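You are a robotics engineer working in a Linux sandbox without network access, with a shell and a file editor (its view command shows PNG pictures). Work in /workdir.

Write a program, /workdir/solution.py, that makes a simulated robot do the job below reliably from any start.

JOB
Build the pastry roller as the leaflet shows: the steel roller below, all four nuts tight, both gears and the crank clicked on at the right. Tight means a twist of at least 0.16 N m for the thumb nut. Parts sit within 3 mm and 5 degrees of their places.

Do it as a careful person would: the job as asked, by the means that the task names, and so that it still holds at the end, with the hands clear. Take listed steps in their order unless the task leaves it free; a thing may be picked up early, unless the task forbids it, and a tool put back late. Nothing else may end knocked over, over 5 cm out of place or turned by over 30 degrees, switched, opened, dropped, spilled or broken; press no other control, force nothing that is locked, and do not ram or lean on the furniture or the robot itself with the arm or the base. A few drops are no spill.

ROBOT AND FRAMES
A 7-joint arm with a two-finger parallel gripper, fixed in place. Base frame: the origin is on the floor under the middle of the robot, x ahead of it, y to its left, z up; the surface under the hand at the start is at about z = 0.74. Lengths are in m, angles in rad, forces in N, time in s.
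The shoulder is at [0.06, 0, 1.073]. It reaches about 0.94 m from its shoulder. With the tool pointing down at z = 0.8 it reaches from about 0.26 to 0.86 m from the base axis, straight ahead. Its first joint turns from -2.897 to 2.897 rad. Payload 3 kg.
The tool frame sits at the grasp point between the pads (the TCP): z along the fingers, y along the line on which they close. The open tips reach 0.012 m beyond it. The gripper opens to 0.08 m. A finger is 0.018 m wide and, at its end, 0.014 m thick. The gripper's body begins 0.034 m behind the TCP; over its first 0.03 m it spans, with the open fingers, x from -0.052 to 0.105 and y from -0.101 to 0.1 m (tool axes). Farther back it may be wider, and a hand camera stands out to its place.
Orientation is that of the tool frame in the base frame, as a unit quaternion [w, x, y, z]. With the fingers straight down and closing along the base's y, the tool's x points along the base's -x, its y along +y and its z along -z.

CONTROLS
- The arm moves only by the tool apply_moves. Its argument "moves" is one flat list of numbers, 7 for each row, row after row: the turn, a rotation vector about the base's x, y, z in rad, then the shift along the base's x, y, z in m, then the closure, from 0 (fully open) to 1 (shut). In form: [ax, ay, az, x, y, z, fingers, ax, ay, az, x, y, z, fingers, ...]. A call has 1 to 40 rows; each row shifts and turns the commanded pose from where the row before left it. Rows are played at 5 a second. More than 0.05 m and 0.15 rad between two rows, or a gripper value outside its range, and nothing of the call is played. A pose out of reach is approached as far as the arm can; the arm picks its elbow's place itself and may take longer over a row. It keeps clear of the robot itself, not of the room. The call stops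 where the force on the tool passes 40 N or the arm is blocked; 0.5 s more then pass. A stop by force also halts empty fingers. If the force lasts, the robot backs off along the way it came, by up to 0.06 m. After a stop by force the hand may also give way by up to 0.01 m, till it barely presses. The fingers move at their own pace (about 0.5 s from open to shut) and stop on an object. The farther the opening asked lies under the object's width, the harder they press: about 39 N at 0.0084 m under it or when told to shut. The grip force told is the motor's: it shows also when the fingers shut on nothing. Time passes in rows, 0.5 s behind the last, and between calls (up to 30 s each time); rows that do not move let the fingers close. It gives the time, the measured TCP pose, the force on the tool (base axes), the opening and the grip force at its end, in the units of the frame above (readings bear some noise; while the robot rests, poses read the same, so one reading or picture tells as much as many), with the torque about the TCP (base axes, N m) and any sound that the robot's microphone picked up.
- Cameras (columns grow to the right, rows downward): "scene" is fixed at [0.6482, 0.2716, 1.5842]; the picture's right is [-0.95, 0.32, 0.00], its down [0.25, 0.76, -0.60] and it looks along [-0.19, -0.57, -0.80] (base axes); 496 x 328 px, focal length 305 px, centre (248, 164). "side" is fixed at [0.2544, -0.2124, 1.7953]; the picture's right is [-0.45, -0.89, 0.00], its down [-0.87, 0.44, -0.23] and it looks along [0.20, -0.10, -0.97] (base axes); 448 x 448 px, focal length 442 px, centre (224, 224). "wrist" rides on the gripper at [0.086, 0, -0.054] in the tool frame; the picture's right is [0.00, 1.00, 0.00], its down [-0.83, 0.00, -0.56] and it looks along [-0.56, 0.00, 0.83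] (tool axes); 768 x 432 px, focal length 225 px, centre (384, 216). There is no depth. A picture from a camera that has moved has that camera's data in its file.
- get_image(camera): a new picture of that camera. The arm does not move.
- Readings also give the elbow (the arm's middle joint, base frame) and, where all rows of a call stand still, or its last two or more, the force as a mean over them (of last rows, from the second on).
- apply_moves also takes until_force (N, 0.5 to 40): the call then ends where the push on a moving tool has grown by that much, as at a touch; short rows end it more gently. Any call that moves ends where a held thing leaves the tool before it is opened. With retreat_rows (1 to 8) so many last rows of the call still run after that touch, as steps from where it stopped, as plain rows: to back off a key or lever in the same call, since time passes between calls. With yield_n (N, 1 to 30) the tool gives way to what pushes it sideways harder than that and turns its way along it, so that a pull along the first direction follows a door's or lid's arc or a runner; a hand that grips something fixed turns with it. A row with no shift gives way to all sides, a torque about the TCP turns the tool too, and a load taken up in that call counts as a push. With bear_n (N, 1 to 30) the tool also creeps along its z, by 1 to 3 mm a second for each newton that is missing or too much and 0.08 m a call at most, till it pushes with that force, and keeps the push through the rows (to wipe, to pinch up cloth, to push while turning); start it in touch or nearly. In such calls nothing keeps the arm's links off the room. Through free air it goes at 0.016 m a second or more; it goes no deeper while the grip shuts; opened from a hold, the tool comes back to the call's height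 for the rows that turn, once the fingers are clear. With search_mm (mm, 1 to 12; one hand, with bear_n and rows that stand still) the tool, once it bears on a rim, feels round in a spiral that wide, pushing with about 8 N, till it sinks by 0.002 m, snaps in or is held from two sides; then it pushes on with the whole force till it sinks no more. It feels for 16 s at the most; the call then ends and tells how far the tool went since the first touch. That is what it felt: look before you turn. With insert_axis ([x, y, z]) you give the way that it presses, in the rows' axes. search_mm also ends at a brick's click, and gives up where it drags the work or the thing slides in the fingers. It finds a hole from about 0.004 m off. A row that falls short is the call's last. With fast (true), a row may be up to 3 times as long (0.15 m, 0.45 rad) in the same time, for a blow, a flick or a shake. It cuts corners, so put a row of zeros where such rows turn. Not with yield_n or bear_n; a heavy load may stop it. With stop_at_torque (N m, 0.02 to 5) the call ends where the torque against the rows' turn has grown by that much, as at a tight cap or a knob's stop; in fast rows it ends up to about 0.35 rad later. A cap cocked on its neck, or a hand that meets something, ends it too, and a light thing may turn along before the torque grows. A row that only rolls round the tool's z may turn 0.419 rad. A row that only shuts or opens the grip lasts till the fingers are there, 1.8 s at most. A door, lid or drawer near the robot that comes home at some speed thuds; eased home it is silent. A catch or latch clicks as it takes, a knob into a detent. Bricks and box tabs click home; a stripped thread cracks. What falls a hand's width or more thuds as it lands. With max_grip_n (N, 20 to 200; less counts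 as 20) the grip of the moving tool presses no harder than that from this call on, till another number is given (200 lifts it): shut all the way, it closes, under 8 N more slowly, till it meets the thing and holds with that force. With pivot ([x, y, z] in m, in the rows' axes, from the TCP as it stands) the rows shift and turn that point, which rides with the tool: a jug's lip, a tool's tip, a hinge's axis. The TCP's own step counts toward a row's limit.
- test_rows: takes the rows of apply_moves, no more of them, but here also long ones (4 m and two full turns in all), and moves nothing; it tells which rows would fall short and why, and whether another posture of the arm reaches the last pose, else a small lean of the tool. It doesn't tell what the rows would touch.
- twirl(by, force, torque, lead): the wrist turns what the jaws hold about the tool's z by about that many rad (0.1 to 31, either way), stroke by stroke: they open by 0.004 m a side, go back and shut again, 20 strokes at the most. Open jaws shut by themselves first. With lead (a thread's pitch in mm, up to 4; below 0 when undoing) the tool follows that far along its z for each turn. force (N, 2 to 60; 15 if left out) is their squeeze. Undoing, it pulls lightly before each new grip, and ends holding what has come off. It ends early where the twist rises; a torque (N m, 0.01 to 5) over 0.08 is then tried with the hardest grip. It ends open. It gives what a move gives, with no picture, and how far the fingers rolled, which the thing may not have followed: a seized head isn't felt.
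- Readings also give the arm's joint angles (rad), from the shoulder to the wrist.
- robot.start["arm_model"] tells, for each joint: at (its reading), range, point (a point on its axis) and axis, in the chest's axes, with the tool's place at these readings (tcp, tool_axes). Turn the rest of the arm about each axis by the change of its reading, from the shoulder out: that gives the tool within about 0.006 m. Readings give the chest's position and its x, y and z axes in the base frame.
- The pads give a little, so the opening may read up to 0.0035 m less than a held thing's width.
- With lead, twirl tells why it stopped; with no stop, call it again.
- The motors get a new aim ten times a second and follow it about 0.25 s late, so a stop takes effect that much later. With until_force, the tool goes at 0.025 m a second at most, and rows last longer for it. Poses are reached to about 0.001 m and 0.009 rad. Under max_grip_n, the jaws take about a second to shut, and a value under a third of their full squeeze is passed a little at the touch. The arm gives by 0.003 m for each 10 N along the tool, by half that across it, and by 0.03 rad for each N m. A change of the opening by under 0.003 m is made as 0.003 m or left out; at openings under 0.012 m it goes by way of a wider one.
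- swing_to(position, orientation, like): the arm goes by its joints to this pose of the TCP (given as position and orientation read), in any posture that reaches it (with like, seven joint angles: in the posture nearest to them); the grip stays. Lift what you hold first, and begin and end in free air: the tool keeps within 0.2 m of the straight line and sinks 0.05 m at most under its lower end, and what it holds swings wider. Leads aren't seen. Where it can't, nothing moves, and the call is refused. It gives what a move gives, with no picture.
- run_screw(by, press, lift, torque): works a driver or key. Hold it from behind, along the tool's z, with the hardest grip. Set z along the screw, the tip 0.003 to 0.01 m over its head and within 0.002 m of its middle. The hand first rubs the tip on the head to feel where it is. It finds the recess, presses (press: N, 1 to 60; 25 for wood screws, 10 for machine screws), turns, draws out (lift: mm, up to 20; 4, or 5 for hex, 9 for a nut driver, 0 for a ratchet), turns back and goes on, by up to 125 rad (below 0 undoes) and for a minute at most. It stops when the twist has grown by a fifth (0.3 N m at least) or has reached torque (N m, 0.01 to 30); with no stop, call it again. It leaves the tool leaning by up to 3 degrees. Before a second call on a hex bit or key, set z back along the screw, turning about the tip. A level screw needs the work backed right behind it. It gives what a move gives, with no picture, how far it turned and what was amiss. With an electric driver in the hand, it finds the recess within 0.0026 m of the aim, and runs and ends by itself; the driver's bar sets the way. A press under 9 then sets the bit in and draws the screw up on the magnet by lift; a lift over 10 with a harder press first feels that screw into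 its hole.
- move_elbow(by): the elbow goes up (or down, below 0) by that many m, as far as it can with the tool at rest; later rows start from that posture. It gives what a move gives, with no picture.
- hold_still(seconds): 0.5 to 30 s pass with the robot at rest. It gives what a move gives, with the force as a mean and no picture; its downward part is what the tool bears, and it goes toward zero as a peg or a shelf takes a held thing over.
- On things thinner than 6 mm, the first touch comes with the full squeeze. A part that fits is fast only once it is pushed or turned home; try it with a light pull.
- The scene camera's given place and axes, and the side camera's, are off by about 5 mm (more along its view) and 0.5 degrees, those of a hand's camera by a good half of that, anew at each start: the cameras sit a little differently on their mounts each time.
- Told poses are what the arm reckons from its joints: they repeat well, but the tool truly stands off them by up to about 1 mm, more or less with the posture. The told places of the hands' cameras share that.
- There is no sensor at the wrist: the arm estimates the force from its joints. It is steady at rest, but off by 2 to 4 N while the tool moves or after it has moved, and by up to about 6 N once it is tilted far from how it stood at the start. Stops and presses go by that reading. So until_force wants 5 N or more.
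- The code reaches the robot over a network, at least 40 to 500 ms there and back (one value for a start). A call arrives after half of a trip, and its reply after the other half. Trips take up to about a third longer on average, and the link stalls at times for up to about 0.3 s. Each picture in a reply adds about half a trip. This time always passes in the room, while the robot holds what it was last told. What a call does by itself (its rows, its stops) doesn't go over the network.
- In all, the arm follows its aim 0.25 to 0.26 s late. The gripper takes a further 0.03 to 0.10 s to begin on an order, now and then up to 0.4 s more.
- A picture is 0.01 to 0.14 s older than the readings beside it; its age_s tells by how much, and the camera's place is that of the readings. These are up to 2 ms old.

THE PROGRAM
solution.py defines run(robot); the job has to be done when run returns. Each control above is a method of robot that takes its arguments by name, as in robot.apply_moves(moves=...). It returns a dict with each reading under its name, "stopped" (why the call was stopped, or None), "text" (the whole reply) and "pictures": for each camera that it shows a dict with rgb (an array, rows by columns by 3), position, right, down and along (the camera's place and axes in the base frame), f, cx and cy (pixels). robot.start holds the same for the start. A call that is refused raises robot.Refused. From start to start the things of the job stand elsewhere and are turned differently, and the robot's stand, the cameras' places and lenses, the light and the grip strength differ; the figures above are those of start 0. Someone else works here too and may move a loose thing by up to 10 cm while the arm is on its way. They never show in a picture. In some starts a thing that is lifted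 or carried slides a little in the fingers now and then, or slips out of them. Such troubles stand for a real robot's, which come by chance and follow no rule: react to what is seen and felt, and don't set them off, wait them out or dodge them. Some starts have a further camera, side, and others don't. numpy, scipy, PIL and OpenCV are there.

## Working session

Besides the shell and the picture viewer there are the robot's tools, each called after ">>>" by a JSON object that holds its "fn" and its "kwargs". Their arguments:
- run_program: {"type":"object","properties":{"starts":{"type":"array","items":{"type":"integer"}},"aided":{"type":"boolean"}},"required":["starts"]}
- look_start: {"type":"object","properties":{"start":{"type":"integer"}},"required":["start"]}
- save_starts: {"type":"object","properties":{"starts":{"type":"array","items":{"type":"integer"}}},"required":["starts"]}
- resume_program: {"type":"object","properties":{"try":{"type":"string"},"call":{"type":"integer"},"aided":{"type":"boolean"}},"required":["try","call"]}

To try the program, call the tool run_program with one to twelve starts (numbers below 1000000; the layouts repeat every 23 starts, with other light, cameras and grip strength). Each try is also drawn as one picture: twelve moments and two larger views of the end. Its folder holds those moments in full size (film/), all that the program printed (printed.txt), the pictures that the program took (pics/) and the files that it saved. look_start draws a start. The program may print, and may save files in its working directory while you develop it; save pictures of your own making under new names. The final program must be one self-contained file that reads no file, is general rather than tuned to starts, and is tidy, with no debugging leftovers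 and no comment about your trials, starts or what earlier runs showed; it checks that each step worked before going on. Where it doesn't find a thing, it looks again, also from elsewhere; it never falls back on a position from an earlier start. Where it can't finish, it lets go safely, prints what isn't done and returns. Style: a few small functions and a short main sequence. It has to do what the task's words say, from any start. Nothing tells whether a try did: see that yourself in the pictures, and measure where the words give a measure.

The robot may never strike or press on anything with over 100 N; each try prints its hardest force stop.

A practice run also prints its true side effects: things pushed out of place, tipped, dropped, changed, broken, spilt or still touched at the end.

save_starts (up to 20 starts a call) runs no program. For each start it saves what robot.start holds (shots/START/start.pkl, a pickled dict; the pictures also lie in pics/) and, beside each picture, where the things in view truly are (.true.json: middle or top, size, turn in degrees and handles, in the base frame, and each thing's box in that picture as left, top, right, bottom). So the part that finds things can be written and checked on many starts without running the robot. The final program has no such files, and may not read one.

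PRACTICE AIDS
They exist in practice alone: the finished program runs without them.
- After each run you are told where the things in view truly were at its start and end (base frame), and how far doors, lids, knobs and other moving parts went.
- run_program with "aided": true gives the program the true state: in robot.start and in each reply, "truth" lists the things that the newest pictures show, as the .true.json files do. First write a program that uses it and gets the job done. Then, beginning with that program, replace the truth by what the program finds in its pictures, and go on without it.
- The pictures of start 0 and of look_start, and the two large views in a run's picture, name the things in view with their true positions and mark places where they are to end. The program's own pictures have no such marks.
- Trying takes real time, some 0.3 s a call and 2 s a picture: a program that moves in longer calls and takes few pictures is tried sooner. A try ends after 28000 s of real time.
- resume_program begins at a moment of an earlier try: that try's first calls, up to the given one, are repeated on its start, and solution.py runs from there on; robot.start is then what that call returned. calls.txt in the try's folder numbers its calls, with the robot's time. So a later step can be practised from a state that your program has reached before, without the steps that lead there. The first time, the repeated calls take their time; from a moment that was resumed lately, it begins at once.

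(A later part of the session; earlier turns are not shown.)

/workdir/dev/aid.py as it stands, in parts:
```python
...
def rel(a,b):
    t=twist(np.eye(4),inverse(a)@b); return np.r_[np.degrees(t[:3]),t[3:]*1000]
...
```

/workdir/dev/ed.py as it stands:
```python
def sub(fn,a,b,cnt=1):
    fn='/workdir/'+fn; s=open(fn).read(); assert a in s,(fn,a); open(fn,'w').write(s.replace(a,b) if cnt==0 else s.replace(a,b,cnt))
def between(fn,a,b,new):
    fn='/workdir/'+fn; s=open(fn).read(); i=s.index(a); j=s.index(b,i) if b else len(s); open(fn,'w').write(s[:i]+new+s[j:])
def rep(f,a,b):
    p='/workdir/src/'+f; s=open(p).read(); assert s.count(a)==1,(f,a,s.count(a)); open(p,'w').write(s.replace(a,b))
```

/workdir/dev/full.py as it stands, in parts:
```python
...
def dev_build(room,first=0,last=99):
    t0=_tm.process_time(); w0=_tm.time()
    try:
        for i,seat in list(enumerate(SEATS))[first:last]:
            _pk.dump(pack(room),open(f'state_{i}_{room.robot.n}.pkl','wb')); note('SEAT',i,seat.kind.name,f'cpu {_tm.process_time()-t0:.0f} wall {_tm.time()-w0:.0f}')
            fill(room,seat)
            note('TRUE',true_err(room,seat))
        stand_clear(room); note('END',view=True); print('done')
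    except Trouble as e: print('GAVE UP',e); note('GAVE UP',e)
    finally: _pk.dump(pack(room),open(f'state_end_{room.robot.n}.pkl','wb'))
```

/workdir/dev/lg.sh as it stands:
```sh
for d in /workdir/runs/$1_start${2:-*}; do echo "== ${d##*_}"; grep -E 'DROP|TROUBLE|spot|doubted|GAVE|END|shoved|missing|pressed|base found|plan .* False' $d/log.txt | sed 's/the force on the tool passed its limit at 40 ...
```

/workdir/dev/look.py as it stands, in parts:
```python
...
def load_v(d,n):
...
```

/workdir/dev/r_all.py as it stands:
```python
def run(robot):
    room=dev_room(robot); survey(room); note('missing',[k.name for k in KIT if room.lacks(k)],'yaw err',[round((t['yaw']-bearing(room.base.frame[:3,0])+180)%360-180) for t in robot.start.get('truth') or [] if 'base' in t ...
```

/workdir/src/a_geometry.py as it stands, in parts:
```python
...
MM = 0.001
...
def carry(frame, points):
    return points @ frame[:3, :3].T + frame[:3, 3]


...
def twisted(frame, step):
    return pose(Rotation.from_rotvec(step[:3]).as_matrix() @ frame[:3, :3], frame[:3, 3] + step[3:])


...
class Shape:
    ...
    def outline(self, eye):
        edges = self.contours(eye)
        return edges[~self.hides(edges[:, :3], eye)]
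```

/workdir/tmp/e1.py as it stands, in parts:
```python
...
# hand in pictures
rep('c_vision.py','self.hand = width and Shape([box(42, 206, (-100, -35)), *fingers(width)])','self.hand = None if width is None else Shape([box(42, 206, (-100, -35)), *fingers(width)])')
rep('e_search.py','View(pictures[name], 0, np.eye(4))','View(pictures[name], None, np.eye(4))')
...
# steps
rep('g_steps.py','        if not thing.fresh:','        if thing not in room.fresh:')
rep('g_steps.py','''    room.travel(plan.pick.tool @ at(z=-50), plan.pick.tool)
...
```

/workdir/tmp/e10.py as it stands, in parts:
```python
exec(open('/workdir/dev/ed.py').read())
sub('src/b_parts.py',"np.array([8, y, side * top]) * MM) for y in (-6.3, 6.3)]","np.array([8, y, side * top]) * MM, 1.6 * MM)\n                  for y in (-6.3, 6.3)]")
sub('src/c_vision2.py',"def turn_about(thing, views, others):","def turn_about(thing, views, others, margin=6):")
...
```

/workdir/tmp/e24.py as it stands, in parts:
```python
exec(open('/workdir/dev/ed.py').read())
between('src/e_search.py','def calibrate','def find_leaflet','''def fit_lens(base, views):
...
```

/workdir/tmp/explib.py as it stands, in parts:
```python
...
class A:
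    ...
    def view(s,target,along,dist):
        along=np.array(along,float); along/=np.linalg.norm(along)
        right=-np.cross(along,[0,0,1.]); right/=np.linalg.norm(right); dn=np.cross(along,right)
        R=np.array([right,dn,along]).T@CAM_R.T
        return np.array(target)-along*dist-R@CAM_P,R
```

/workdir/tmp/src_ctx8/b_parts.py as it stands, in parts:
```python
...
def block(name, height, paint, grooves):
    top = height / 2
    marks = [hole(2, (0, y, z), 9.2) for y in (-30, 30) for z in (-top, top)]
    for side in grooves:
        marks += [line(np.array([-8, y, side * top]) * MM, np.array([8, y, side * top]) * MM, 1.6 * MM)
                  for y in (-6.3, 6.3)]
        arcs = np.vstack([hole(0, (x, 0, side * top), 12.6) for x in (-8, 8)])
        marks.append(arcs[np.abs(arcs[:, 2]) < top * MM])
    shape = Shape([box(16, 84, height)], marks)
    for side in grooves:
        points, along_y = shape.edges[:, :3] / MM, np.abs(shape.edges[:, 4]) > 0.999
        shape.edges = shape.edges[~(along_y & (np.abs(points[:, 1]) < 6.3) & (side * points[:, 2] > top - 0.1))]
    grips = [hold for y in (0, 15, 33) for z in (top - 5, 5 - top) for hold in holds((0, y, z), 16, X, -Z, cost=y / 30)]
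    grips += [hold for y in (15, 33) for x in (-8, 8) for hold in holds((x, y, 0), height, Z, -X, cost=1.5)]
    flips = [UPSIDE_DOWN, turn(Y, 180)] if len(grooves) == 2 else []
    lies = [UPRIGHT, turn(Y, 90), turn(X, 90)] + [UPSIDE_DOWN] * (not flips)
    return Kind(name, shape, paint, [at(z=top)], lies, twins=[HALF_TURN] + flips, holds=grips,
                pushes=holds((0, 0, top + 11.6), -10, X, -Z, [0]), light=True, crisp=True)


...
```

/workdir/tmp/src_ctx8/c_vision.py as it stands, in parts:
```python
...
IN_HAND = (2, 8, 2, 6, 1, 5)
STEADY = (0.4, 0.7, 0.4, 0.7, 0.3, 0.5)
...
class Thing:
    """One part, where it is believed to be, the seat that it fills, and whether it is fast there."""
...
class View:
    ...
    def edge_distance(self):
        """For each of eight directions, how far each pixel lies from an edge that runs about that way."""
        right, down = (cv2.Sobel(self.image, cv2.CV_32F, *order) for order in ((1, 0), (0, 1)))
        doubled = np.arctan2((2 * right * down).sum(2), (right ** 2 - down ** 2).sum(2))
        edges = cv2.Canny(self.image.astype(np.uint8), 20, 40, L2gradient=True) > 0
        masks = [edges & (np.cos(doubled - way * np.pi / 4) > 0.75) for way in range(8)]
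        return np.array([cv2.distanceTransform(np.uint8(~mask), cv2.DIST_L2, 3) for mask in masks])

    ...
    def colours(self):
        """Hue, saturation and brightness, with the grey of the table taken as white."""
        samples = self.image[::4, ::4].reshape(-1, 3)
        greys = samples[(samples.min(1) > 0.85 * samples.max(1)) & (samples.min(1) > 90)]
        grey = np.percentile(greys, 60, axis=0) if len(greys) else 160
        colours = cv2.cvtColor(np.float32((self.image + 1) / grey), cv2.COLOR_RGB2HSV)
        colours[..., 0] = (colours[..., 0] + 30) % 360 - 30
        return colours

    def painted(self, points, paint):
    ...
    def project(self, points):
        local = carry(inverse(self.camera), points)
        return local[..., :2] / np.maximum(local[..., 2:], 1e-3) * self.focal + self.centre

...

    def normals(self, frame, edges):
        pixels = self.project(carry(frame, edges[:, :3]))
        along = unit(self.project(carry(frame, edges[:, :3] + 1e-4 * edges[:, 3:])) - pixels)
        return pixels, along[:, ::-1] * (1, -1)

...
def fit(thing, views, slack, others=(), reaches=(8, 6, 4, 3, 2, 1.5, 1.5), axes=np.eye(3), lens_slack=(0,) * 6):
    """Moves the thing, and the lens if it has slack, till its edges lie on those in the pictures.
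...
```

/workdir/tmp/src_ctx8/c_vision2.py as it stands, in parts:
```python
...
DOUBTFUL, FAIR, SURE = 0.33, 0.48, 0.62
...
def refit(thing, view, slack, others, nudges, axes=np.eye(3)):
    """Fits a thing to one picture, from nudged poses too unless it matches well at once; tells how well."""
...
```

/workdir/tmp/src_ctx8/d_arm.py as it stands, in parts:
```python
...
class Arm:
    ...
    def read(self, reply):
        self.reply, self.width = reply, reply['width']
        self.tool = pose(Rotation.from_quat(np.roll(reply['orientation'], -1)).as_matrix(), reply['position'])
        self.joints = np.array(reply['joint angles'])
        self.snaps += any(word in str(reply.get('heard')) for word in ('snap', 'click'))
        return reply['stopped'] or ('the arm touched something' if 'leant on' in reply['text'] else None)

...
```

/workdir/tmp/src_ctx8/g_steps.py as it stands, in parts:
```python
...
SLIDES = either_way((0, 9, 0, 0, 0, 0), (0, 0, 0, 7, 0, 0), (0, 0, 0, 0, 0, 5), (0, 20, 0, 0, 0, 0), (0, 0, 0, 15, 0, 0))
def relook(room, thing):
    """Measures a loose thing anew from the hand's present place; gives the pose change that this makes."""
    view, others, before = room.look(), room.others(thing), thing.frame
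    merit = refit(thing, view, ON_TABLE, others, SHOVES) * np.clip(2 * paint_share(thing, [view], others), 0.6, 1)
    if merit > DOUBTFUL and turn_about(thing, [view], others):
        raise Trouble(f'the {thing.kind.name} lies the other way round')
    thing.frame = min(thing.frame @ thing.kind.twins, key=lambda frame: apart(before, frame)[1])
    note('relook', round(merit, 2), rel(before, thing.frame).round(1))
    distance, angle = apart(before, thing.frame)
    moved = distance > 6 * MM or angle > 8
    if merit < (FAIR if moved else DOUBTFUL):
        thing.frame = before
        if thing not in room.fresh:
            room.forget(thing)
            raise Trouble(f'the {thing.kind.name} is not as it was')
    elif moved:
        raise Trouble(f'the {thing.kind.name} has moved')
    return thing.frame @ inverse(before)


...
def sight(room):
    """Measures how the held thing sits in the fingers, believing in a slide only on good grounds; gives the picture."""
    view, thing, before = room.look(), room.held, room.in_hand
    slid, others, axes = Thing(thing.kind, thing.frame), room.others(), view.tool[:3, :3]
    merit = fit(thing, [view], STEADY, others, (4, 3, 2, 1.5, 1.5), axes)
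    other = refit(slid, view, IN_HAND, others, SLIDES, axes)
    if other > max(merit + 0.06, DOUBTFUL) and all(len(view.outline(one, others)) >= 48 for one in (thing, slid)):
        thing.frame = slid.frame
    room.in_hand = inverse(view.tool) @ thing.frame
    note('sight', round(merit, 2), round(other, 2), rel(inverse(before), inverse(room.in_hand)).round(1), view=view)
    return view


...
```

```bash
cd /workdir; python3 - <<'E'
exec(open('/workdir/dev/ed.py').read())
rep('g_steps.py',"if merit < (FAIR if moved else DOUBTFUL):","if merit < (SURE if moved else DOUBTFUL):")
E
awk -F'[# ]' '$2>=919 && $2<=1002' runs/036_start6/log.txt | cut -c1-110 | grep -v ' base '; for s in 0 1 6 8 4; do grep -B4 'grip on the' runs/036_start$s/log.txt | grep -v ' base ' | cut -c1-130; done
```

```text
#919 spot bearing cover 0.63 [ 77. -14. 75.] [-0. -0. 1.] err 2 [104]
#919 plan bearing cover True 4.8 [127. 127.  0.  0. 33.  7.] 
#923 relook 0.7 [ 0.  0.  0. -0.2 0.1 -0.2] 
#925 grip None -0.5 
#927 sight 0.07 0.8 [-0.  0.  0. -0. -0.1 -0. ] [105]
#931 sight 0.26 0.89 [ 0.  0. -0. -0.  0.1 -0. ] [106]
#933 sight 0.18 0.89 [ 0.  0.1 0. -0.1 0. -0.1] [107]
#935 sight 0.21 0.92 [0. 0. 0. 0. 0. 0.] [108]
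#937 sight 0.21 0.9 [-0.  0.1 0. -0.2 -0. -0.2] [109]
#937 went 49.0 0.0 [-1.7, 1.4, -0.2] 0 
#940 sight 0.17 0.88 [-0.  0.1 0. -0.1 -0. -0.1] [110]
#940 went 48.7 0.0 [-1.7, 2.4, 0.8] 0 
#942 sight 0.21 0.91 [-0.  0.2 0. -0.2 -0. -0.3] [111]
#942 went 48.6 0.0 [-2.1, 2.5, 1.0] 0 
#944 sight 0.28 0.96 [-0.  0.1 0. -0.1 -0. -0.2] [112]
#944 went 48.4 0.0 [-2.4, 2.3, 0.5] 0 
#949 sight 0.3 0.96 [-0.  0.1 0. -0.1 0. -0.2] [113]
#951 sight 0.28 0.93 [-0. -0.1 0.  0. -0. -0. ] [114]
#953 sight 0.3 0.92 [-0. -0.  0. -0.1 0. -0.1] [115]
#955 sight 0.3 0.82 [-0. -0.1 0.  0.1 0.  0.1] [116]
#955 went 47.9 0.0 [-2.4, 2.0, 1.1] 0 
#958 sight 0.33 0.9 [-0. -0.1 0.  0.1 0.  0. ] [117]
#958 went 48.1 0.0 [-1.9, 1.7, 0.5] 0 
#960 sight 0.29 0.96 [-0.  0.  0. -0.1 0. -0.2] [118]
#960 went 48.0 0.0 [-1.8, 2.6, 0.2] 0 
#962 sight 0.36 0.9 [-0. -0.  0.  0. -0. -0.1] [119]
#962 went 47.9 0.0 [-1.1, 2.9, -0.8] 0 
#967 sight 0.38 0.92 [-0.  0.1 0. -0.2 -0. -0.3] [120]
#969 sight 0.44 0.94 [-0.  0.1 0. -0.1 -0. -0.2] [121]
#971 sight 0.43 0.77 [-0. -0.  0. -0. -0. -0.1] [122]
#973 sight 0.5 0.88 [-0. -0.1 -0.  0. -0.1 0. ] [123]
#973 went 47.6 0.0 [-0.9, 3.1, 1.3] 0 
#976 sight 0.45 0.92 [-0. -0.1 0.  0.1 0. -0. ] [124]
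#976 went 47.3 0.0 [-0.8, 1.5, 1.3] 0 
#978 sight 0.45 0.89 [ 0. -0.1 0.  0.1 0.  0. ] [125]
#978 went 47.2 0.0 [-0.3, 1.5, 1.0] 0 
#980 sight 0.47 0.89 [-0. -0.  0.  0.  0. -0.1] [126]
#980 went 47.2 0.0 [-1.2, 1.7, 0.7] 0 
#982 TROUBLE the bearing cover does not go on [127]
#999 sight 0.24 0.96 [-0. -0.1 0.  0.1 -0. -0. ] [128]
#1001 TROUBLE the bearing cover slipped out [129]
#191 spot bottom bearing 0.78 [ 61. -23. 75.] [-0. 0. 1.] err 0 [9]
#191 plan bottom bearing True 1.4 [127. 127.  0.  0.  0.  6.] 
#196 relook 0.0 [0. 0. 0. 0. 0. 0.] 
#198 grip None -16.0 
#200 TROUBLE the grip on the bottom bearing failed [10]
#856 spot blue gear 0.75 [50. 38. 75.] [-1. -0.1 -0.1] err 6 [138]
#856 plan blue gear False 10.5 [-81. 47. -47. -8. -14.  0.] 
#861 relook 0.34 [-3.7 -0.3 -0.5 0.8 -5. -2.6] 
#863 grip None -42.5 
#865 TROUBLE the grip on the blue gear failed [139]
#639 doubted bearing cover 
#639 plan double bearing False 7.4 [ -42. 101. -101.  -8.  33.  0.] 
#645 relook 0.76 [ 0.1 -0. -0.1 0.  0.3 -0.3] 
#647 grip None -41.6 
#649 TROUBLE the grip on the double bearing failed [70]
#685 spot double bearing 0.52 [41. 70. 79.] [-0. -0.9 0.3] err 195 [63]
#685 plan double bearing True 3.7 [ 80. 80. -62.  0. 15. 16.] 
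#689 relook 0.33 [-0. -1.2 0.4 -4.  0.2 0.5] 
#691 grip None -16.0 
#693 TROUBLE the grip on the double bearing failed [64]
```

```bash
cd /workdir; python3 dev/look.py 036_start6:108 036_start6:126 036_start6:70 036_start1:138 036_start1:139 036_start8:63; awk -F'[# ]' '$2>=600 && $2<=640' runs/036_start6/log.txt | cut -c1-110 | grep -v ' base '; grep -E '^#(936|938|939) ' runs/036_start6/calls.log | cut -c1-420
```

```text
#601 TROUBLE the double bearing slipped out [67]
#626 spot double bearing 0.61 [70. 0. 76.] [-0.8 -0. -0.6] err 2 [68]
#639 spot double bearing 0.73 [70. 0. 76.] [-0.8 -0.  0.6] err 2 [69]
#639 doubted bearing cover 
#639 plan double bearing False 7.4 [ -42. 101. -101.  -8.  33.  0.] 
#936 apply_moves {'moves': '11 rows', 'until_force': 12} | t: 1547.5 | position: [0.6234, -0.2908, 0.9345] | orientation: [0.003, -0.144, 0.99, 0.001] | force: [-1.7, 1.4, -0.2] | torque: [-0.38, -0.1, -0.13] | width: 0.0155 | finger_force: 39.8 | joint angles: [-0.482, 0.408, 0.003, 1.878, 0.005, 0.853, -0.77] | stopped in row 3: the force on the tool changed by as much as was asked; the commanded pose now lies on t
#938 apply_moves {'moves': '3 rows', 'bear_n': 10, 'search_mm': 4, 'insert_axis': [0.00434597002017664, -0.0004973655505111948, -0.9999904325402781]} | t: 1565.1 | position: [0.6247, -0.2904, 0.9346] | orientation: [0.002, -0.145, 0.989, 0.001] | force: [-2.5, 3.4, 8.0] | mean force: [-1.03, 1.76, 6.36] | torque: [-0.29, -0.12, -0.14] | width: 0.0155 | finger_force: 40.0 | joint angles: [-0.476, 0.412, 0.0, 1.871, 0.
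#939 apply_moves {'moves': '13 rows', 'until_force': 12} | t: 1566.5 | position: [0.6248, -0.2903, 0.9346] | orientation: [0.004, -0.146, 0.989, -0.001] | force: [-1.7, 2.4, 0.8] | torque: [-0.25, -0.01, -0.11] | width: 0.0155 | finger_force: 40.2 | joint angles: [-0.475, 0.41, 0.0, 1.874, 0.003, 0.852, -0.77] | stopped in row 3: the force on the tool changed by as much as was asked; the commanded pose now lies on th
```

View /workdir/tmp/a.png

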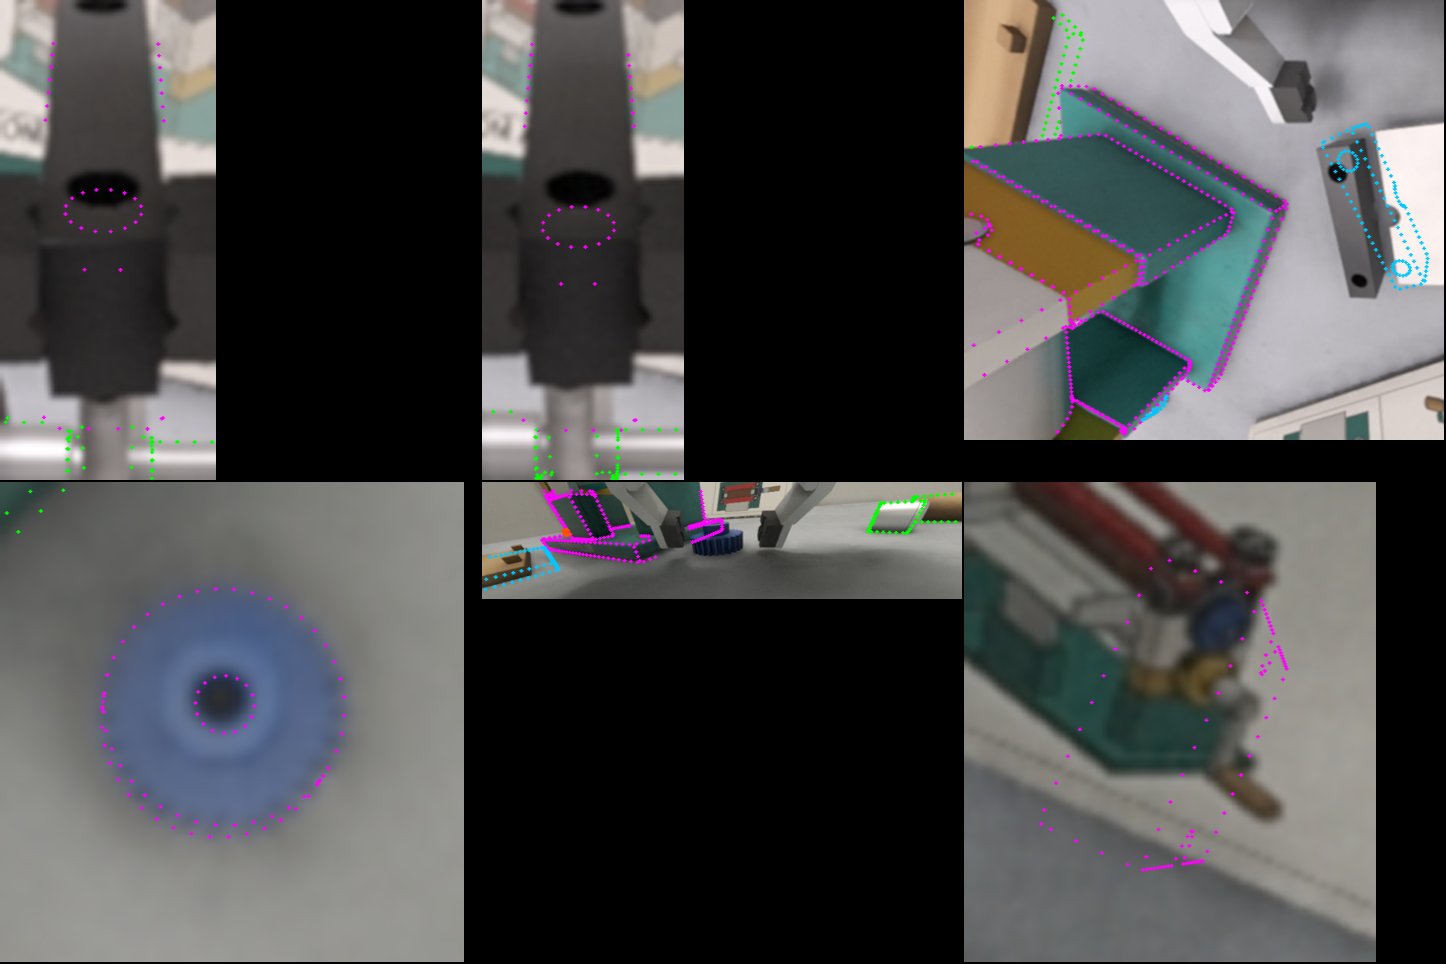

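```bash
cd /workdir; python3 - <<'E'
exec(open('/workdir/dev/ed.py').read())
rep('g_steps.py',"""    if other > max(merit + 0.06, DOUBTFUL) and all(len(view.outline(one, others)) >= 48 for one in (thing, slid)):
""","""    shown, left = (len(view.outline(one, others)) for one in (thing, slid))
    if other > max(merit + (0.06 if min(shown, left) >= 48 else 0.35), DOUBTFUL) and left >= min(48, 0.7 * shown):
""")
E
cat tmp/t49.out | tail -8; pkill -f t49.py; sh dev/mk.sh dev/full.py dev/r_all.py
```

```text
{'bottom bearing': (480, 576), 'steel roller': (30, 576), 'feed table': (238, 1152), 'double bearing': (480, 576), 'wooden roller': (30, 576), 'bearing cover': (480, 576), 'cross bar': (84, 576), 'thumb nut': (34, 288), 'yellow gear': (60, 864), 'blue gear': (60, 864), 'crank': (280, 2304)}
030_start11_14_2_1.pkl thum6 thum9 thum6 40s
030_start11_14_3_1.pkl drag24 NONE 183s
030_start11_17_2_1.pkl cran7 tips cran3 34s
030_start11_2_1_1.pkl stee11 stee2 6s
```

>>> {"fn": "run_program", "kwargs": {"starts": [69,72,74,75,76,77,79,85,86,87,88,89], "aided": true}}

```text
start 69: the simulator could not run this start; take another

start 72: the program ran to its end; ended at 1943 s after 787 calls; force stops 0; side effects: none; picture: runs/038_start72/film.png
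truly, at the start (base frame, m): roller base middle [0.464, -0.452, 0.826], turned -139.0 degrees; bottom bearing middle [0.575, -0.24, 0.751], turned -163.0 degrees; bottom bearing middle [0.45, -0.217, 0.751], turned -133.0 degrees; double bearing middle [0.61, -0.347, 0.761], turned -177.0 degrees; double bearing middle [0.723, -0.373, 0.761], turned 161.0 degrees; bearing cover middle [0.688, -0.263, 0.752], turned -117.0 degrees; bearing cover middle [0.649, -0.475, 0.752], turned -27.0 degrees; steel roller middle [0.332, -0.318, 0.768], turned 135.0 degrees; wooden roller middle [0.391, -0.361, 0.768], turned 135.0 degrees; feed table middle [0.865, -0.29, 0.792], turned 69.0 degrees; cross bar middle [0.524, -0.088, 0.756], turned -130.0 degrees; cross bar middle [0.564, -0.122, 0.756], turned -130.0 degrees; yellow gear middle [0.134, -0.533, 0.768], turned 126.0 degrees; blue gear middle [0.092, -0.563, 0.768], turned 126.0 degrees; thumb nut middle [0.22, -0.485, 0.748], turned 30.0 degrees; thumb nut middle [0.154, -0.45, 0.748], turned -98.0 degrees
truly, at the end (base frame, m): roller base middle [0.464, -0.452, 0.826], turned -139.0 degrees; bottom bearing middle [0.531, -0.399, 0.813], turned 41.0 degrees; bottom bearing middle [0.402, -0.51, 0.813], turned -139.0 degrees; double bearing middle [0.402, -0.509, 0.845], turned 41.0 degrees; double bearing middle [0.531, -0.399, 0.845], turned 41.0 degrees; bearing cover middle [0.531, -0.398, 0.877], turned -139.0 degrees; bearing cover middle [0.402, -0.509, 0.877], turned 41.0 degrees; steel roller middle [0.452, -0.467, 0.824], turned 131.0 degrees; wooden roller middle [0.461, -0.459, 0.865], turned 131.0 degrees; feed table middle [0.431, -0.414, 0.806], turned 41.0 degrees; cross bar middle [0.447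, -0.431, 0.893], turned -139.0 degrees; cross bar middle [0.486, -0.477, 0.893], turned -139.0 degrees; yellow gear middle [0.388, -0.522, 0.824], turned 131.0 degrees; blue gear middle [0.388, -0.522, 0.865], turned 131.0 degrees; thumb nut middle [0.382, -0.487, 0.906], turned 102.0 degrees; thumb nut middle [0.421, -0.532, 0.907], turned -5.0 degrees
bearing cover: the bearing cover does not go on
thumb nut: the thumb nut slipped out
done

start 74: the simulator could not run this start; take another

start 75: the program ran to its end; ended at 1544 s after 658 calls; force stops 0; side effects: none; picture: runs/038_start75/film.png
truly, at the start (base frame, m): roller base middle [0.628, -0.2, 0.826], turned -74.0 degrees; bottom bearing middle [0.798, 0.172, 0.751], turned -21.0 degrees; bottom bearing middle [0.617, 0.033, 0.751], turned -85.0 degrees; double bearing middle [0.592, 0.108, 0.761], turned -13.0 degrees; double bearing middle [0.715, 0.131, 0.761], turned 87.0 degrees; bearing cover middle [0.633, -0.026, 0.752], turned 65.0 degrees; bearing cover middle [0.52, 0.038, 0.752], turned 19.0 degrees; steel roller middle [0.408, -0.179, 0.768], turned 178.0 degrees; wooden roller middle [0.48, -0.17, 0.768], turned 178.0 degrees; feed table middle [0.473, 0.231, 0.792], turned 156.0 degrees; cross bar middle [0.386, 0.053, 0.756], turned -84.0 degrees; cross bar middle [0.438, 0.058, 0.756], turned -84.0 degrees; yellow gear middle [0.484, -0.476, 0.768], turned -178.0 degrees; blue gear middle [0.487, -0.528, 0.768], turned -178.0 degrees; thumb nut middle [0.417, -0.341, 0.748], turned 61.0 degrees; thumb nut middle [0.398, -0.438, 0.748], turned 94.0 degrees
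truly, at the end (base frame, m): roller base middle [0.628, -0.2, 0.826], turned -74.0 degrees; bottom bearing middle [0.608, -0.116, 0.813], turned -74.0 degrees; bottom bearing middle [0.654, -0.281, 0.813], turned -74.0 degrees; double bearing middle [0.654, -0.281, 0.845], turned -74.0 degrees; double bearing middle [0.608, -0.116, 0.845], turned 106.0 degrees; bearing cover middle [0.654, -0.28, 0.877], turned 106.0 degrees; bearing cover middle [0.607, -0.116, 0.877], turned -74.0 degrees; steel roller middle [0.636, -0.218, 0.824], turned -164.0 degrees; wooden roller middle [0.633, -0.206, 0.865], turned -164.0 degrees; feed table middle [0.579, -0.213, 0.806], turned -74.0 degrees; cross bar middle [0.602, -0.206, 0.893], turned 106.0 degrees; cross bar middle [0.659, -0.191, 0.893], turned -74.0 degrees; yellow gear middle [0.659, -0.299, 0.824], turned -164.0 degrees; blue gear middle [0.659, -0.298, 0.865], turned -164.0 degrees; thumb nut middle [0.682, -0.273, 0.907], turned 175.0 degrees; thumb nut middle [0.636, -0.109, 0.907], turned -154.0 degrees
double bearing: the double bearing slipped out
done

start 76: the simulator could not run this start; take another

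start 77: the simulator could not run this start; take another

start 79: the program ran to its end; ended at 1684 s after 695 calls; force stops 0; side effects: none; picture: runs/038_start79/film.png
truly, at the start (base frame, m): roller base middle [0.752, -0.128, 0.826], turned -87.0 degrees; bottom bearing middle [0.762, 0.047, 0.751], turned 84.0 degrees; bottom bearing middle [0.732, 0.129, 0.751], turned -106.0 degrees; double bearing middle [0.745, 0.375, 0.761], turned 81.0 degrees; double bearing middle [0.855, 0.121, 0.761], turned 97.0 degrees; bearing cover middle [0.61, 0.348, 0.752], turned 109.0 degrees; bearing cover middle [0.851, 0.297, 0.752], turned 169.0 degrees; steel roller middle [0.548, -0.096, 0.768], turned 176.0 degrees; wooden roller middle [0.621, -0.089, 0.768], turned 176.0 degrees; feed table middle [0.697, 0.249, 0.802], turned -27.0 degrees; cross bar middle [0.551, 0.19, 0.756], turned -90.0 degrees; cross bar middle [0.603, 0.19, 0.756], turned -90.0 degrees; yellow gear middle [0.675, -0.464, 0.768], turned -174.0 degrees; blue gear middle [0.681, -0.516, 0.768], turned -174.0 degrees; thumb nut middle [0.624, -0.285, 0.748], turned -51.0 degrees; thumb nut middle [0.577, -0.359, 0.748], turned -29.0 degrees
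truly, at the end (base frame, m): roller base middle [0.751, -0.128, 0.826], turned -87.0 degrees; bottom bearing middle [0.76, -0.213, 0.813], turned 93.0 degrees; bottom bearing middle [0.75, -0.042, 0.813], turned -87.0 degrees; double bearing middle [0.75, -0.042, 0.845], turned 93.0 degrees; double bearing middle [0.76, -0.213, 0.845], turned 93.0 degrees; bearing cover middle [0.75, -0.042, 0.877], turned 93.0 degrees; bearing cover middle [0.76, -0.212, 0.877], turned 93.0 degrees; steel roller middle [0.756, -0.147, 0.824], turned -177.0 degrees; wooden roller middle [0.755, -0.135, 0.865], turned -177.0 degrees; feed table middle [0.701, -0.131, 0.806], turned 93.0 degrees; cross bar middle [0.725, -0.129, 0.893], turned -87.0 degrees; cross bar middle [0.785, -0.126, 0.893], turned -87.0 degrees; yellow gear middle [0.761, -0.231, 0.824], turned -177.0 degrees; blue gear middle [0.761, -0.231, 0.865], turned 3.0 degrees; thumb nut middle [0.779, -0.041, 0.907], turned 22.0 degrees; thumb nut middle [0.719, -0.044, 0.907], turned 52.0 degrees
done

start 85: the program ran to its end; ended at 1743 s after 642 calls; force stops 0; side effects: none; picture: runs/038_start85/film.png
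truly, at the start (base frame, m): roller base middle [0.461, 0.454, 0.826], turned -49.0 degrees; bottom bearing middle [0.278, 0.43, 0.751], turned 132.0 degrees; bottom bearing middle [0.599, 0.495, 0.751], turned 64.0 degrees; double bearing middle [0.305, 0.567, 0.761], turned -47.0 degrees; double bearing middle [0.143, 0.76, 0.761], turned 130.0 degrees; bearing cover middle [0.419, 0.694, 0.752], turned -25.0 degrees; bearing cover middle [0.393, 0.784, 0.752], turned 125.0 degrees; steel roller middle [0.352, 0.281, 0.768], turned -136.0 degrees; wooden roller middle [0.395, 0.34, 0.768], turned -136.0 degrees; feed table middle [0.203, 0.622, 0.802], turned -28.0 degrees; cross bar middle [0.117, 0.503, 0.756], turned -51.0 degrees; cross bar middle [0.157, 0.536, 0.756], turned -51.0 degrees; yellow gear middle [0.649, 0.154, 0.768], turned -149.0 degrees; blue gear middle [0.676, 0.11, 0.768], turned -149.0 degrees; thumb nut middle [0.447, 0.163, 0.748], turned 143.0 degrees; thumb nut middle [0.55, 0.174, 0.748], turned 126.0 degrees
truly, at the end (base frame, m): roller base middle [0.461, 0.454, 0.826], turned -49.0 degrees; bottom bearing middle [0.408, 0.522, 0.813], turned 131.0 degrees; bottom bearing middle [0.518, 0.391, 0.813], turned -50.0 degrees; double bearing middle [0.518, 0.391, 0.845], turned 130.0 degrees; double bearing middle [0.408, 0.522, 0.845], turned 131.0 degrees; bearing cover middle [0.408, 0.521, 0.877], turned -49.0 degrees; bearing cover middle [0.518, 0.392, 0.877], turned -50.0 degrees; steel roller middle [0.476, 0.441, 0.824], turned -140.0 degrees; wooden roller middle [0.468, 0.451, 0.865], turned -140.0 degrees; feed table middle [0.423, 0.422, 0.806], turned -49.0 degrees; cross bar middle [0.441, 0.438, 0.893],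 turned -49.0 degrees; cross bar middle [0.486, 0.476, 0.893], turned -49.0 degrees; yellow gear middle [0.53, 0.377, 0.824], turned -140.0 degrees; blue gear middle [0.53, 0.377, 0.865], turned -140.0 degrees; thumb nut middle [0.541, 0.411, 0.906], turned -154.0 degrees; thumb nut middle [0.431, 0.54, 0.906], turned -157.0 degrees
done

start 86: the simulator could not run this start; take another

start 87: the simulator could not run this start; take another

start 88: the program ran to its end; ended at 1528 s after 656 calls; force stops 0; side effects: none; picture: runs/038_start88/film.png
truly, at the start (base frame, m): roller base middle [0.313, 0.473, 0.826], turned -50.0 degrees; bottom bearing middle [0.174, 0.551, 0.751], turned -45.0 degrees; bottom bearing middle [0.257, 0.617, 0.751], turned 136.0 degrees; double bearing middle [0.296, 0.81, 0.761], turned -92.0 degrees; double bearing middle [0.173, 0.615, 0.761], turned -37.0 degrees; bearing cover middle [0.08, 0.605, 0.752], turned 109.0 degrees; bearing cover middle [0.413, 0.549, 0.752], turned 26.0 degrees; steel roller middle [0.193, 0.318, 0.768], turned -133.0 degrees; wooden roller middle [0.234, 0.379, 0.768], turned -133.0 degrees; feed table middle [0.12, 0.831, 0.792], turned -50.0 degrees; cross bar middle [-0.015, 0.517, 0.756], turned -42.0 degrees; cross bar middle [0.02, 0.555, 0.756], turned -42.0 degrees; yellow gear middle [0.461, 0.099, 0.768], turned -133.0 degrees; blue gear middle [0.499, 0.063, 0.768], turned -133.0 degrees; thumb nut middle [0.359, 0.205, 0.748], turned 152.0 degrees; thumb nut middle [0.381, 0.14, 0.748], turned 120.0 degrees
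truly, at the end (base frame, m): roller base middle [0.313, 0.473, 0.826], turned -50.0 degrees; bottom bearing middle [0.369, 0.409, 0.813], turned 130.0 degrees; bottom bearing middle [0.26, 0.541, 0.813], turned 130.0 degrees; double bearing middle [0.369, 0.409, 0.845], turned 129.0 degrees; double bearing middle [0.26, 0.54, 0.845], turned -50.0 degrees; bearing cover middle [0.26, 0.54, 0.877], turned -50.0 degrees; bearing cover middle [0.369, 0.409, 0.877], turned 129.0 degrees; steel roller middle [0.327, 0.46, 0.824], turned -140.0 degrees; wooden roller middle [0.319, 0.469, 0.865], turned -140.0 degrees; feed table middle [0.275, 0.441, 0.806], turned -50.0 degrees; cross bar middle [0.292, 0.455, 0.893], turned -50.0 degrees; cross bar middle [0.338, 0.493, 0.893], turned -50.0 degrees; yellow gear middle [0.381, 0.395, 0.824], turned -140.0 degrees; blue gear middle [0.381, 0.395, 0.865], turned -140.0 degrees; thumb nut middle [0.346, 0.39, 0.907], turned -150.0 degrees; thumb nut middle [0.392, 0.429, 0.907], turned 147.0 degrees
done

start 89: the program ran to its end; ended at 1595 s after 718 calls; force stops 0; side effects: none; picture: runs/038_start89/film.png
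truly, at the start (base frame, m): roller base middle [0.429, 0.4, 0.826], turned -40.0 degrees; bottom bearing middle [0.164, 0.515, 0.751], turned -69.0 degrees; bottom bearing middle [0.266, 0.48, 0.751], turned -38.0 degrees; double bearing middle [0.325, 0.562, 0.761], turned 134.0 degrees; double bearing middle [0.249, 0.744, 0.761], turned 142.0 degrees; bearing cover middle [0.34, 0.658, 0.752], turned -44.0 degrees; bearing cover middle [0.241, 0.626, 0.752], turned -25.0 degrees; steel roller middle [0.268, 0.247, 0.768], turned -133.0 degrees; wooden roller middle [0.309, 0.307, 0.768], turned -133.0 degrees; feed table middle [0.074, 0.605, 0.792], turned -42.0 degrees; cross bar middle [0.073, 0.399, 0.756], turned -51.0 degrees; cross bar middle [0.114, 0.432, 0.756], turned -51.0 degrees; yellow gear middle [0.543, 0.002, 0.768], turned -160.0 degrees; blue gear middle [0.56, -0.047, 0.768], turned -160.0 degrees; thumb nut middle [0.517, 0.125, 0.748], turned 125.0 degrees; thumb nut middle [0.425, 0.086, 0.748], turned 159.0 degrees
truly, at the end (base frame, m): roller base middle [0.429, 0.4, 0.826], turned -40.0 degrees; bottom bearing middle [0.365, 0.456, 0.813], turned -40.0 degrees; bottom bearing middle [0.497, 0.348, 0.813], turned 141.0 degrees; double bearing middle [0.497, 0.348, 0.845], turned 141.0 degrees; double bearing middle [0.365, 0.456, 0.845], turned 140.0 degrees; bearing cover middle [0.496, 0.348, 0.877], turned -39.0 degrees; bearing cover middle [0.365, 0.456, 0.877], turned -40.0 degrees; steel roller middle [0.446, 0.39, 0.824], turned -129.0 degrees; wooden roller middle [0.437, 0.397, 0.865], turned -129.0 degrees; feed table middle [0.398, 0.361, 0.806], turned -39.0 degrees; cross bar middle [0.412, 0.38, 0.893], turned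 -40.0 degrees; cross bar middle [0.45, 0.426, 0.893], turned -39.0 degrees; yellow gear middle [0.511, 0.336, 0.824], turned -129.0 degrees; blue gear middle [0.511, 0.336, 0.865], turned -129.0 degrees; thumb nut middle [0.347, 0.433, 0.907], turned -174.0 degrees; thumb nut middle [0.516, 0.371, 0.907], turned -115.0 degrees
steel roller: the steel roller is not as it was
done
```

```bash
cd /workdir; ls -d runs/038*; for s in 69 74 76 77 86 87; do ls runs/038_start$s 2>/dev/null | wc -l; tail -2 runs/038_start$s/log.txt 2>/dev/null| cut -c1-200; tail -1 runs/038_start$s/calls.log 2>/dev/null | cut -c1-300; done; df -h /workdir | tail -1; du -sh runs; free -g
```

```text
runs/038_start69
runs/038_start72
runs/038_start74
runs/038_start75
runs/038_start76
runs/038_start77
runs/038_start79
runs/038_start85
runs/038_start86
runs/038_start87
runs/038_start88
runs/038_start89
13
#74 TRUE [ 0.3 -0.8 -0.5] 
#74 SEAT 1 bottom bearing cpu 3 wall 39 
#74 get_image {'camera': 'wrist'} | taken
4
#78 get_image {'camera': 'wrist'} | taken
6
#81 relook 0.96 [-0. -0. -0.1 -0.2 -0.1 0.1] 
#83 grip None -0.1 
#85 get_image {'camera': 'wrist'} | taken
4
#79 get_image {'camera': 'wrist'} | taken
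4
#73 get_image {'camera': 'wrist'} | taken
7
#61 grip None -0.1 
#63 sight 0.96 0.98 [-0.  0.  0.1 0.1 0. -0.4] [1]
#63 get_image {'camera': 'wrist'} | taken
/dev/vda        252G  7.0G   75G   9% /
5.4G	runs
               total        used        free      shared  buff/cache   available
Mem:               3           0           3           0           0           3
Swap:              0           0           0
```

```bash
cd /workdir; sed -i "s/wall {_tm.time()-w0:.0f}')/wall {_tm.time()-w0:.0f} rss {__import__(\"resource\").getrusage(0).ru_maxrss>>10}')/" dev/full.py; grep -c rss dev/full.py; for s in 72 75 79 85 88 89; do sh dev/lg.sh 038 $s 150; done; awk -F'[# ]' '/does not go on/{print $2}' runs/038_start72/log.txt
```

```text
1
== start72
#96 spot thumb nut 0.81 [ 32. -55. 75.] [ 0. -0. 1.] err 117 [1]
#96 missing [] yaw err [0] [-0.2 0.1 -0.3 1.7 1.3 -1.7] 
#140 plan wooden roller False 1.6 [ 0. 180.  0.  0.  0.  0.] 
#355 T cover does not go on [74]
#498 T thumb nut slipped out [103]
#526 spot thumb nut 0.82 [ 32. -55. 75.] [0. 0. 1.] err 116 [104]
#710 pressed 0.8 False [-2.3, -2.7, -0.8] 1 [139]
#787 END [156]
== start75
#53 missing [] yaw err [0] [-0.2 -0.1 -0.2 0.6 -0.3 -1. ] 
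#119 plan wooden roller False 3.2 [180.  0.  0.  0.  0.  0.] 
#166 T double slipped out [27]
#191 spot double 0.76 [72. 13. 76.] [0. 0. 1.] err 1 [28]
#582 pressed 0.8 False [3.7, -8.9, 0.5] 1 [114]
#658 END [130]
== start79
#77 missing [] yaw err [0] [-0.1 -0.4 -0.2 -0.5 2.4 -1.9] 
#142 plan wooden roller False 0.9 [180.  0.  0.  0.  0.  0.] 
#524 plan crank False 5.9 [101. 101. -42. 12.  7.  0.] 
#587 pressed 1.2 False [-1.3, -5.7, 0.2] 1 [113]
#603 plan blue gear False 2.0 [ 0. 165.  0.  0.  0.  5.] 
#643 plan crank False 1.9 [ -0. 127. -127.  39.  4. -60.] 
#695 END [133]
== start85
#82 missing [] yaw err [0] [-0.1 -0.5 -0.2 -3.5 -0.9 -2.1] 
#149 plan wooden roller False 2.4 [180.  0.  0.  0.  0.  0.] 
#604 plan crank False 3.2 [ 69. -69. 69. 18.  7. -30.] 
#642 END [128]
== start88
#95 spot thumb nut 0.79 [41. 31. 75.] [-0. -0. 1.] err 112 [1]
#108 spot cover 0.74 [ 8. 60. 75.] [0. 0. 1.] err 1 [2]
#108 missing [] yaw err [0] [-0.1 0.1 0.1 -1. -0.4 -0.7] 
#186 plan wooden roller False 3.6 [178.  0. 23.  0.  0.  0.] 
#656 END [127]
== start89
#80 missing [] yaw err [0] [ 0.1 0.2 -0.2 -1.6 0.9 -2.8] 
#143 T steel roller is not as it was [14]
#169 spot steel roller 0.77 [25. 26. 77.] [ 0. -0. 1.] err 1 [15]
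#190 plan wooden roller False 3.4 [178.  0. 23.  0.  0.  0.] 
#628 pressed 0.8 False [7.6, -0.6, -3.1] 1 [117]
#718 END [134]
355
```

```bash
cd /workdir; awk -F'[# ]' '$2>=280 && $2<=400' runs/038_start72/log.txt | cut -c1-110 | sed -n '1,22p;44,80p'; python3 dev/look.py 038_start72:54 038_start72:55 038_start72:56 038_start72:73
```

```text
#282 sight 0.93 0.92 [-0.  0.1 0.  0.3 -0. -0.2] [47]
#282 base 0.69 0.69 [-0.3 -0.1 -0.  0.2] [-0.4 -0.1 -0.  0.3] 
#284 sight 0.93 0.92 [-0.  0.1 0.  0.2 -0. -0.2] [48]
#286 sight 0.93 0.93 [-0.  0.1 -0.  0.1 0. -0.1] [49]
#288 sight 0.84 0.83 [ 0. -0.1 0.  0.1 0. -0.2] [50]
#288 went 12.5 13.1 [1.2, 2.2, -1.1] 0 
#291 inspect 0.87 [-0.2 0.1 -0.1 -0.6 0.4 -0.2] [51]
#291 TRUE [-0.1 -0.3 -1. ] 
#291 SEAT 8 bearing cover cpu 20 wall 278 
#291 plan bearing cover True 5.2 [119. 119. -16.  0. 33.  7.] 
#295 relook 0.98 [-0.  0. -0.  0.  0.4 -0.2] 
#297 grip None -0.3 
#299 sight 0.3 0.82 [ 0.4 -11.4 -0.2  3.1 -0.  7.8] [52]
#306 sight 0.84 0.84 [ 0. -0. -0. -0. -0. -0.] [53]
#306 base 0.61 0.62 [ 0.2 -0.2 0.4 0.4] [ 0.2 -0.3 0.4 0.4] 
#308 sight 0.8 0.71 [ 0. 0. -0. 0. -0. 0.] [54]
#310 sight 0.75 0.77 [ 0. -0. -0. -0. -0. 0.] [55]
#312 sight 0.85 0.85 [ 0. -0. -0. 0. -0. 0.] [56]
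#312 went 38.9 0.0 [0.7, 2.2, -2.6] 0 
#314 sight 0.84 0.75 [ 0. -0.1 -0. -0.2 -0. -0.2] [57]
#314 went 38.3 0.0 [-1.7, 3.8, -2.7] 0 
#316 sight 0.82 0.75 [ 0. -0. -0. -0. -0. -0.] [58]
#349 sight 0.9 0.9 [-0. -0.  0.  0.1 -0. -0.1] [71]
#349 went 49.5 0.0 [1.4, 1.7, -0.1] 0 
#351 sight 0.9 0.92 [-0. -0.  0.  0.1 0. -0.1] [72]
#351 went 49.5 0.0 [1.6, 3.3, 1.2] 0 
#353 sight 0.89 0.91 [-0. 0. 0. 0. -0. -0.] [73]
#353 went 49.4 0.0 [0.4, 2.9, 1.5] 0 
#355 TROUBLE the bearing cover does not go on [74]
#370 base 0.74 0.75 [-0.2 -0.4 -0.7 -0.9] [-0.1 -0.5 -0.6 -0.8] 
#375 sight 0.92 0.94 [-0.  0.  0. -0.1 0. -0.1] [75]
#378 plan bearing cover True 0.8 [ 127. -127.  0.  0.  0.  7.] 
#383 relook 0.89 [-0. -0. -0.4 0.7 -2.  0.1] 
#385 grip None -0.3 
#387 sight 0.89 0.9 [-0.1 0.4 0.1 0.2 -0.1 0.3] [76]
#391 sight 0.93 0.93 [-0. 0. 0. 0. -0. 0.] [77]
#391 base 0.66 0.66 [0. 0.2 0.2 0. ] [-0.  0.1 0.3 0. ] 
#393 sight 0.94 0.94 [-0. 0. -0. -0. -0. 0.] [78]
#395 sight 0.92 0.92 [ 0. -0. 0. -0. -0. -0.] [79]
#397 sight 0.87 0.87 [ 0. -0.1 -0.1 0.  0. -0. ] [80]
#397 went 16.7 16.4 [1.5, 1.8, -0.8] 0 
#400 inspect 0.82 [ 0.3 0.2 0.3 0. -0.2 -0.4] [81]
#400 TRUE [ 0.8 -0.6 -0.8] 
#400 SEAT 9 cross bar cpu 26 wall 470 
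#400 plan cross bar True 1.7 [180.  0.  0.  0.  0. 10.] 
```

View /workdir/tmp/a.png

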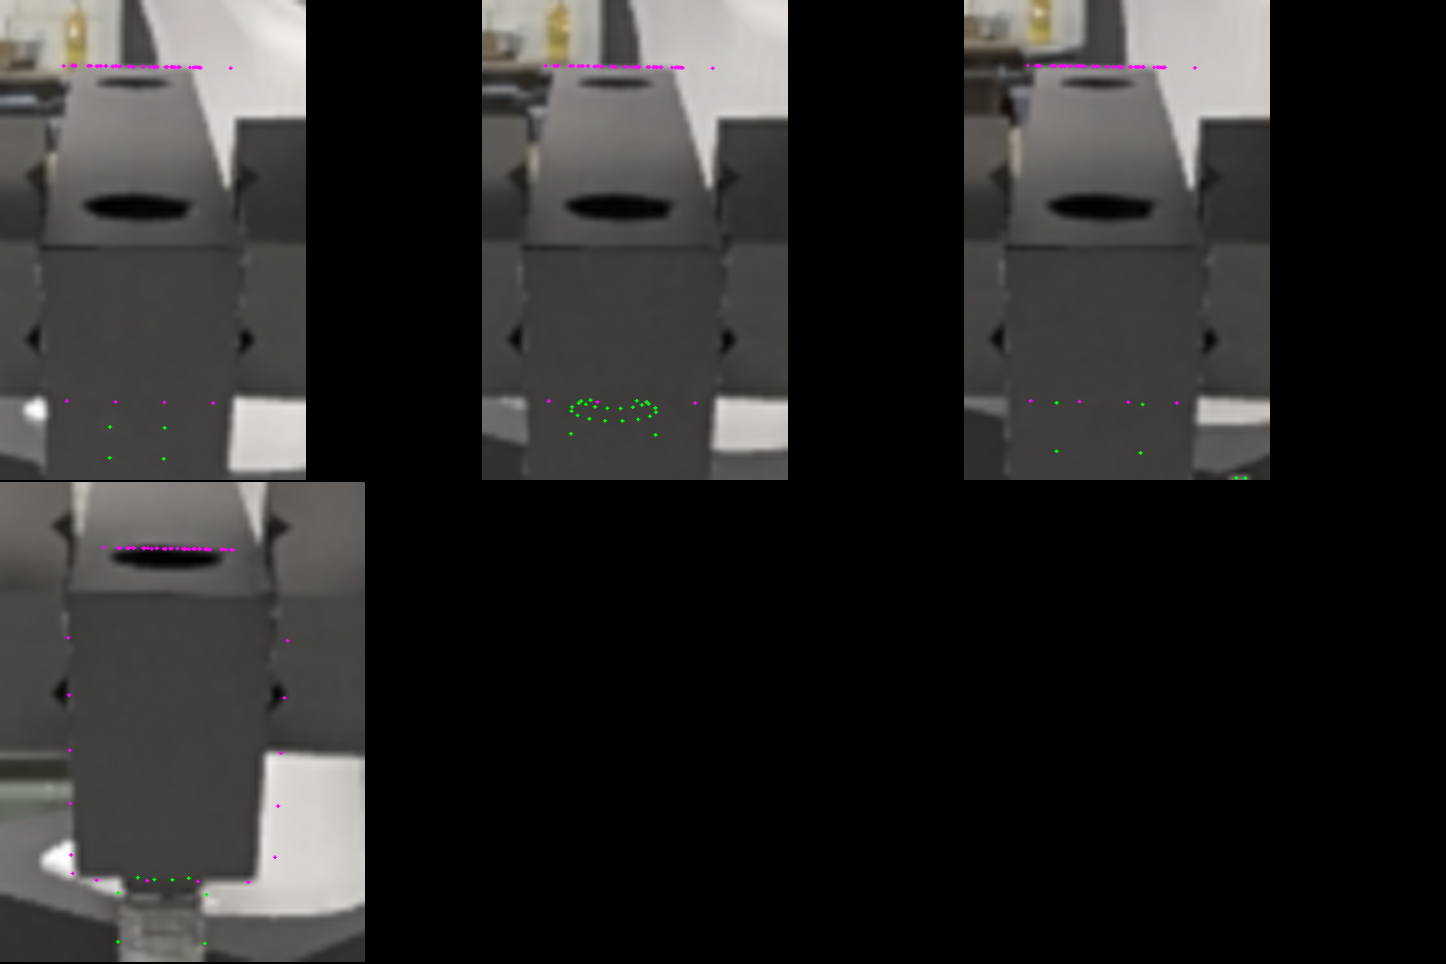

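```bash
cd /workdir; python3 - <<'E'
exec(open('/workdir/dev/ed.py').read())
rep('g_steps.py',"""    shown, left = (len(view.outline(one, others)) for one in (thing, slid))
""","""    shown, left = (view.extent(one, others) for one in (thing, slid))
""")
rep('c_vision.py',"""    def normals(self, frame, edges):""","""    def extent(self, thing, others):
        \"\"\"How many small cells of the picture the thing's visible edges touch.\"\"\"
        return len(np.unique(self.project(carry(thing.frame, self.outline(thing, others)[:, :3])) // 3, axis=0))

    def normals(self, frame, edges):""")
rep('b_parts.py',"""    grips += [hold for y in (15, 33) for x""","""    grips = [hold._replace(cost=hold.cost * (1.5 + 0.5 * np.sign(hold.frame[1, 0]))) for hold in grips]
    grips += [hold for y in (15, 33) for x""")
rep('c_vision.py',"np.array([cv2.distanceTransform(np.uint8(~mask), cv2.DIST_L2, 3) for mask in masks])","np.float16([np.minimum(cv2.distanceTransform(np.uint8(~mask), cv2.DIST_L2, 3), 999) for mask in masks])")
rep('c_vision.py',"""        return colours
""","""        return np.float16(colours)
""")
E
cat > tmp/t68.py <<'E'
exec(open('/workdir/dev/kit.py').read())
for run,n,pre in (('038_start72',52,[0.4,-11.4,-0.2,3.1,0,7.8]),('036_start6',105,None),('036_start6',108,None),('036_start3',26,None),('036_start3',32,None)):
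    room,view,ex=load_v('/workdir/runs/'+run,n); thing=room.held
    if pre:
        d=twisted(np.eye(4),np.r_[np.radians(pre[:3]),np.array(pre[3:])*MM]); room.in_hand=d@room.in_hand
    thing.frame=view.tool@room.in_hand; b=thing.frame
    slid,others,axes=Thing(thing.kind,thing.frame),room.others(),view.tool[:3,:3]
    merit=fit(thing,[view],STEADY,others,(4,3,2,1.5,1.5),axes); other=refit(slid,view,IN_HAND,others,SLIDES,axes)
    print(run,n,round(merit,2),round(other,2),[(len(view.outline(t,others)),view.extent(t,others)) for t in (thing,slid)],rel(b,slid.frame).round(1))
E
python3 tmp/t68.py
```

```text
038_start72 52 0.3 0.78 [(58, 45), (55, 38)] [ 2.  -0.2 -0.3  0.  -0.9 -3.8]
036_start6 105 0.08 0.8 [(38, 36), (36, 35)] [ 3.2  0.3  0.9  0.4 -3.1 -1.2]
036_start6 108 0.21 0.92 [(40, 38), (36, 33)] [ 3.1  0.3  0.8  0.5 -6.1 -2.6]
036_start3 26 0.25 0.67 [(34, 33), (36, 35)] [ 0.5 -0.7 -1.2  4.1 -3.4 -0.4]
036_start3 32 0.26 0.84 [(47, 45), (46, 40)] [-0.1  0.5  6.  -4.6  0.6 -0.4]
```

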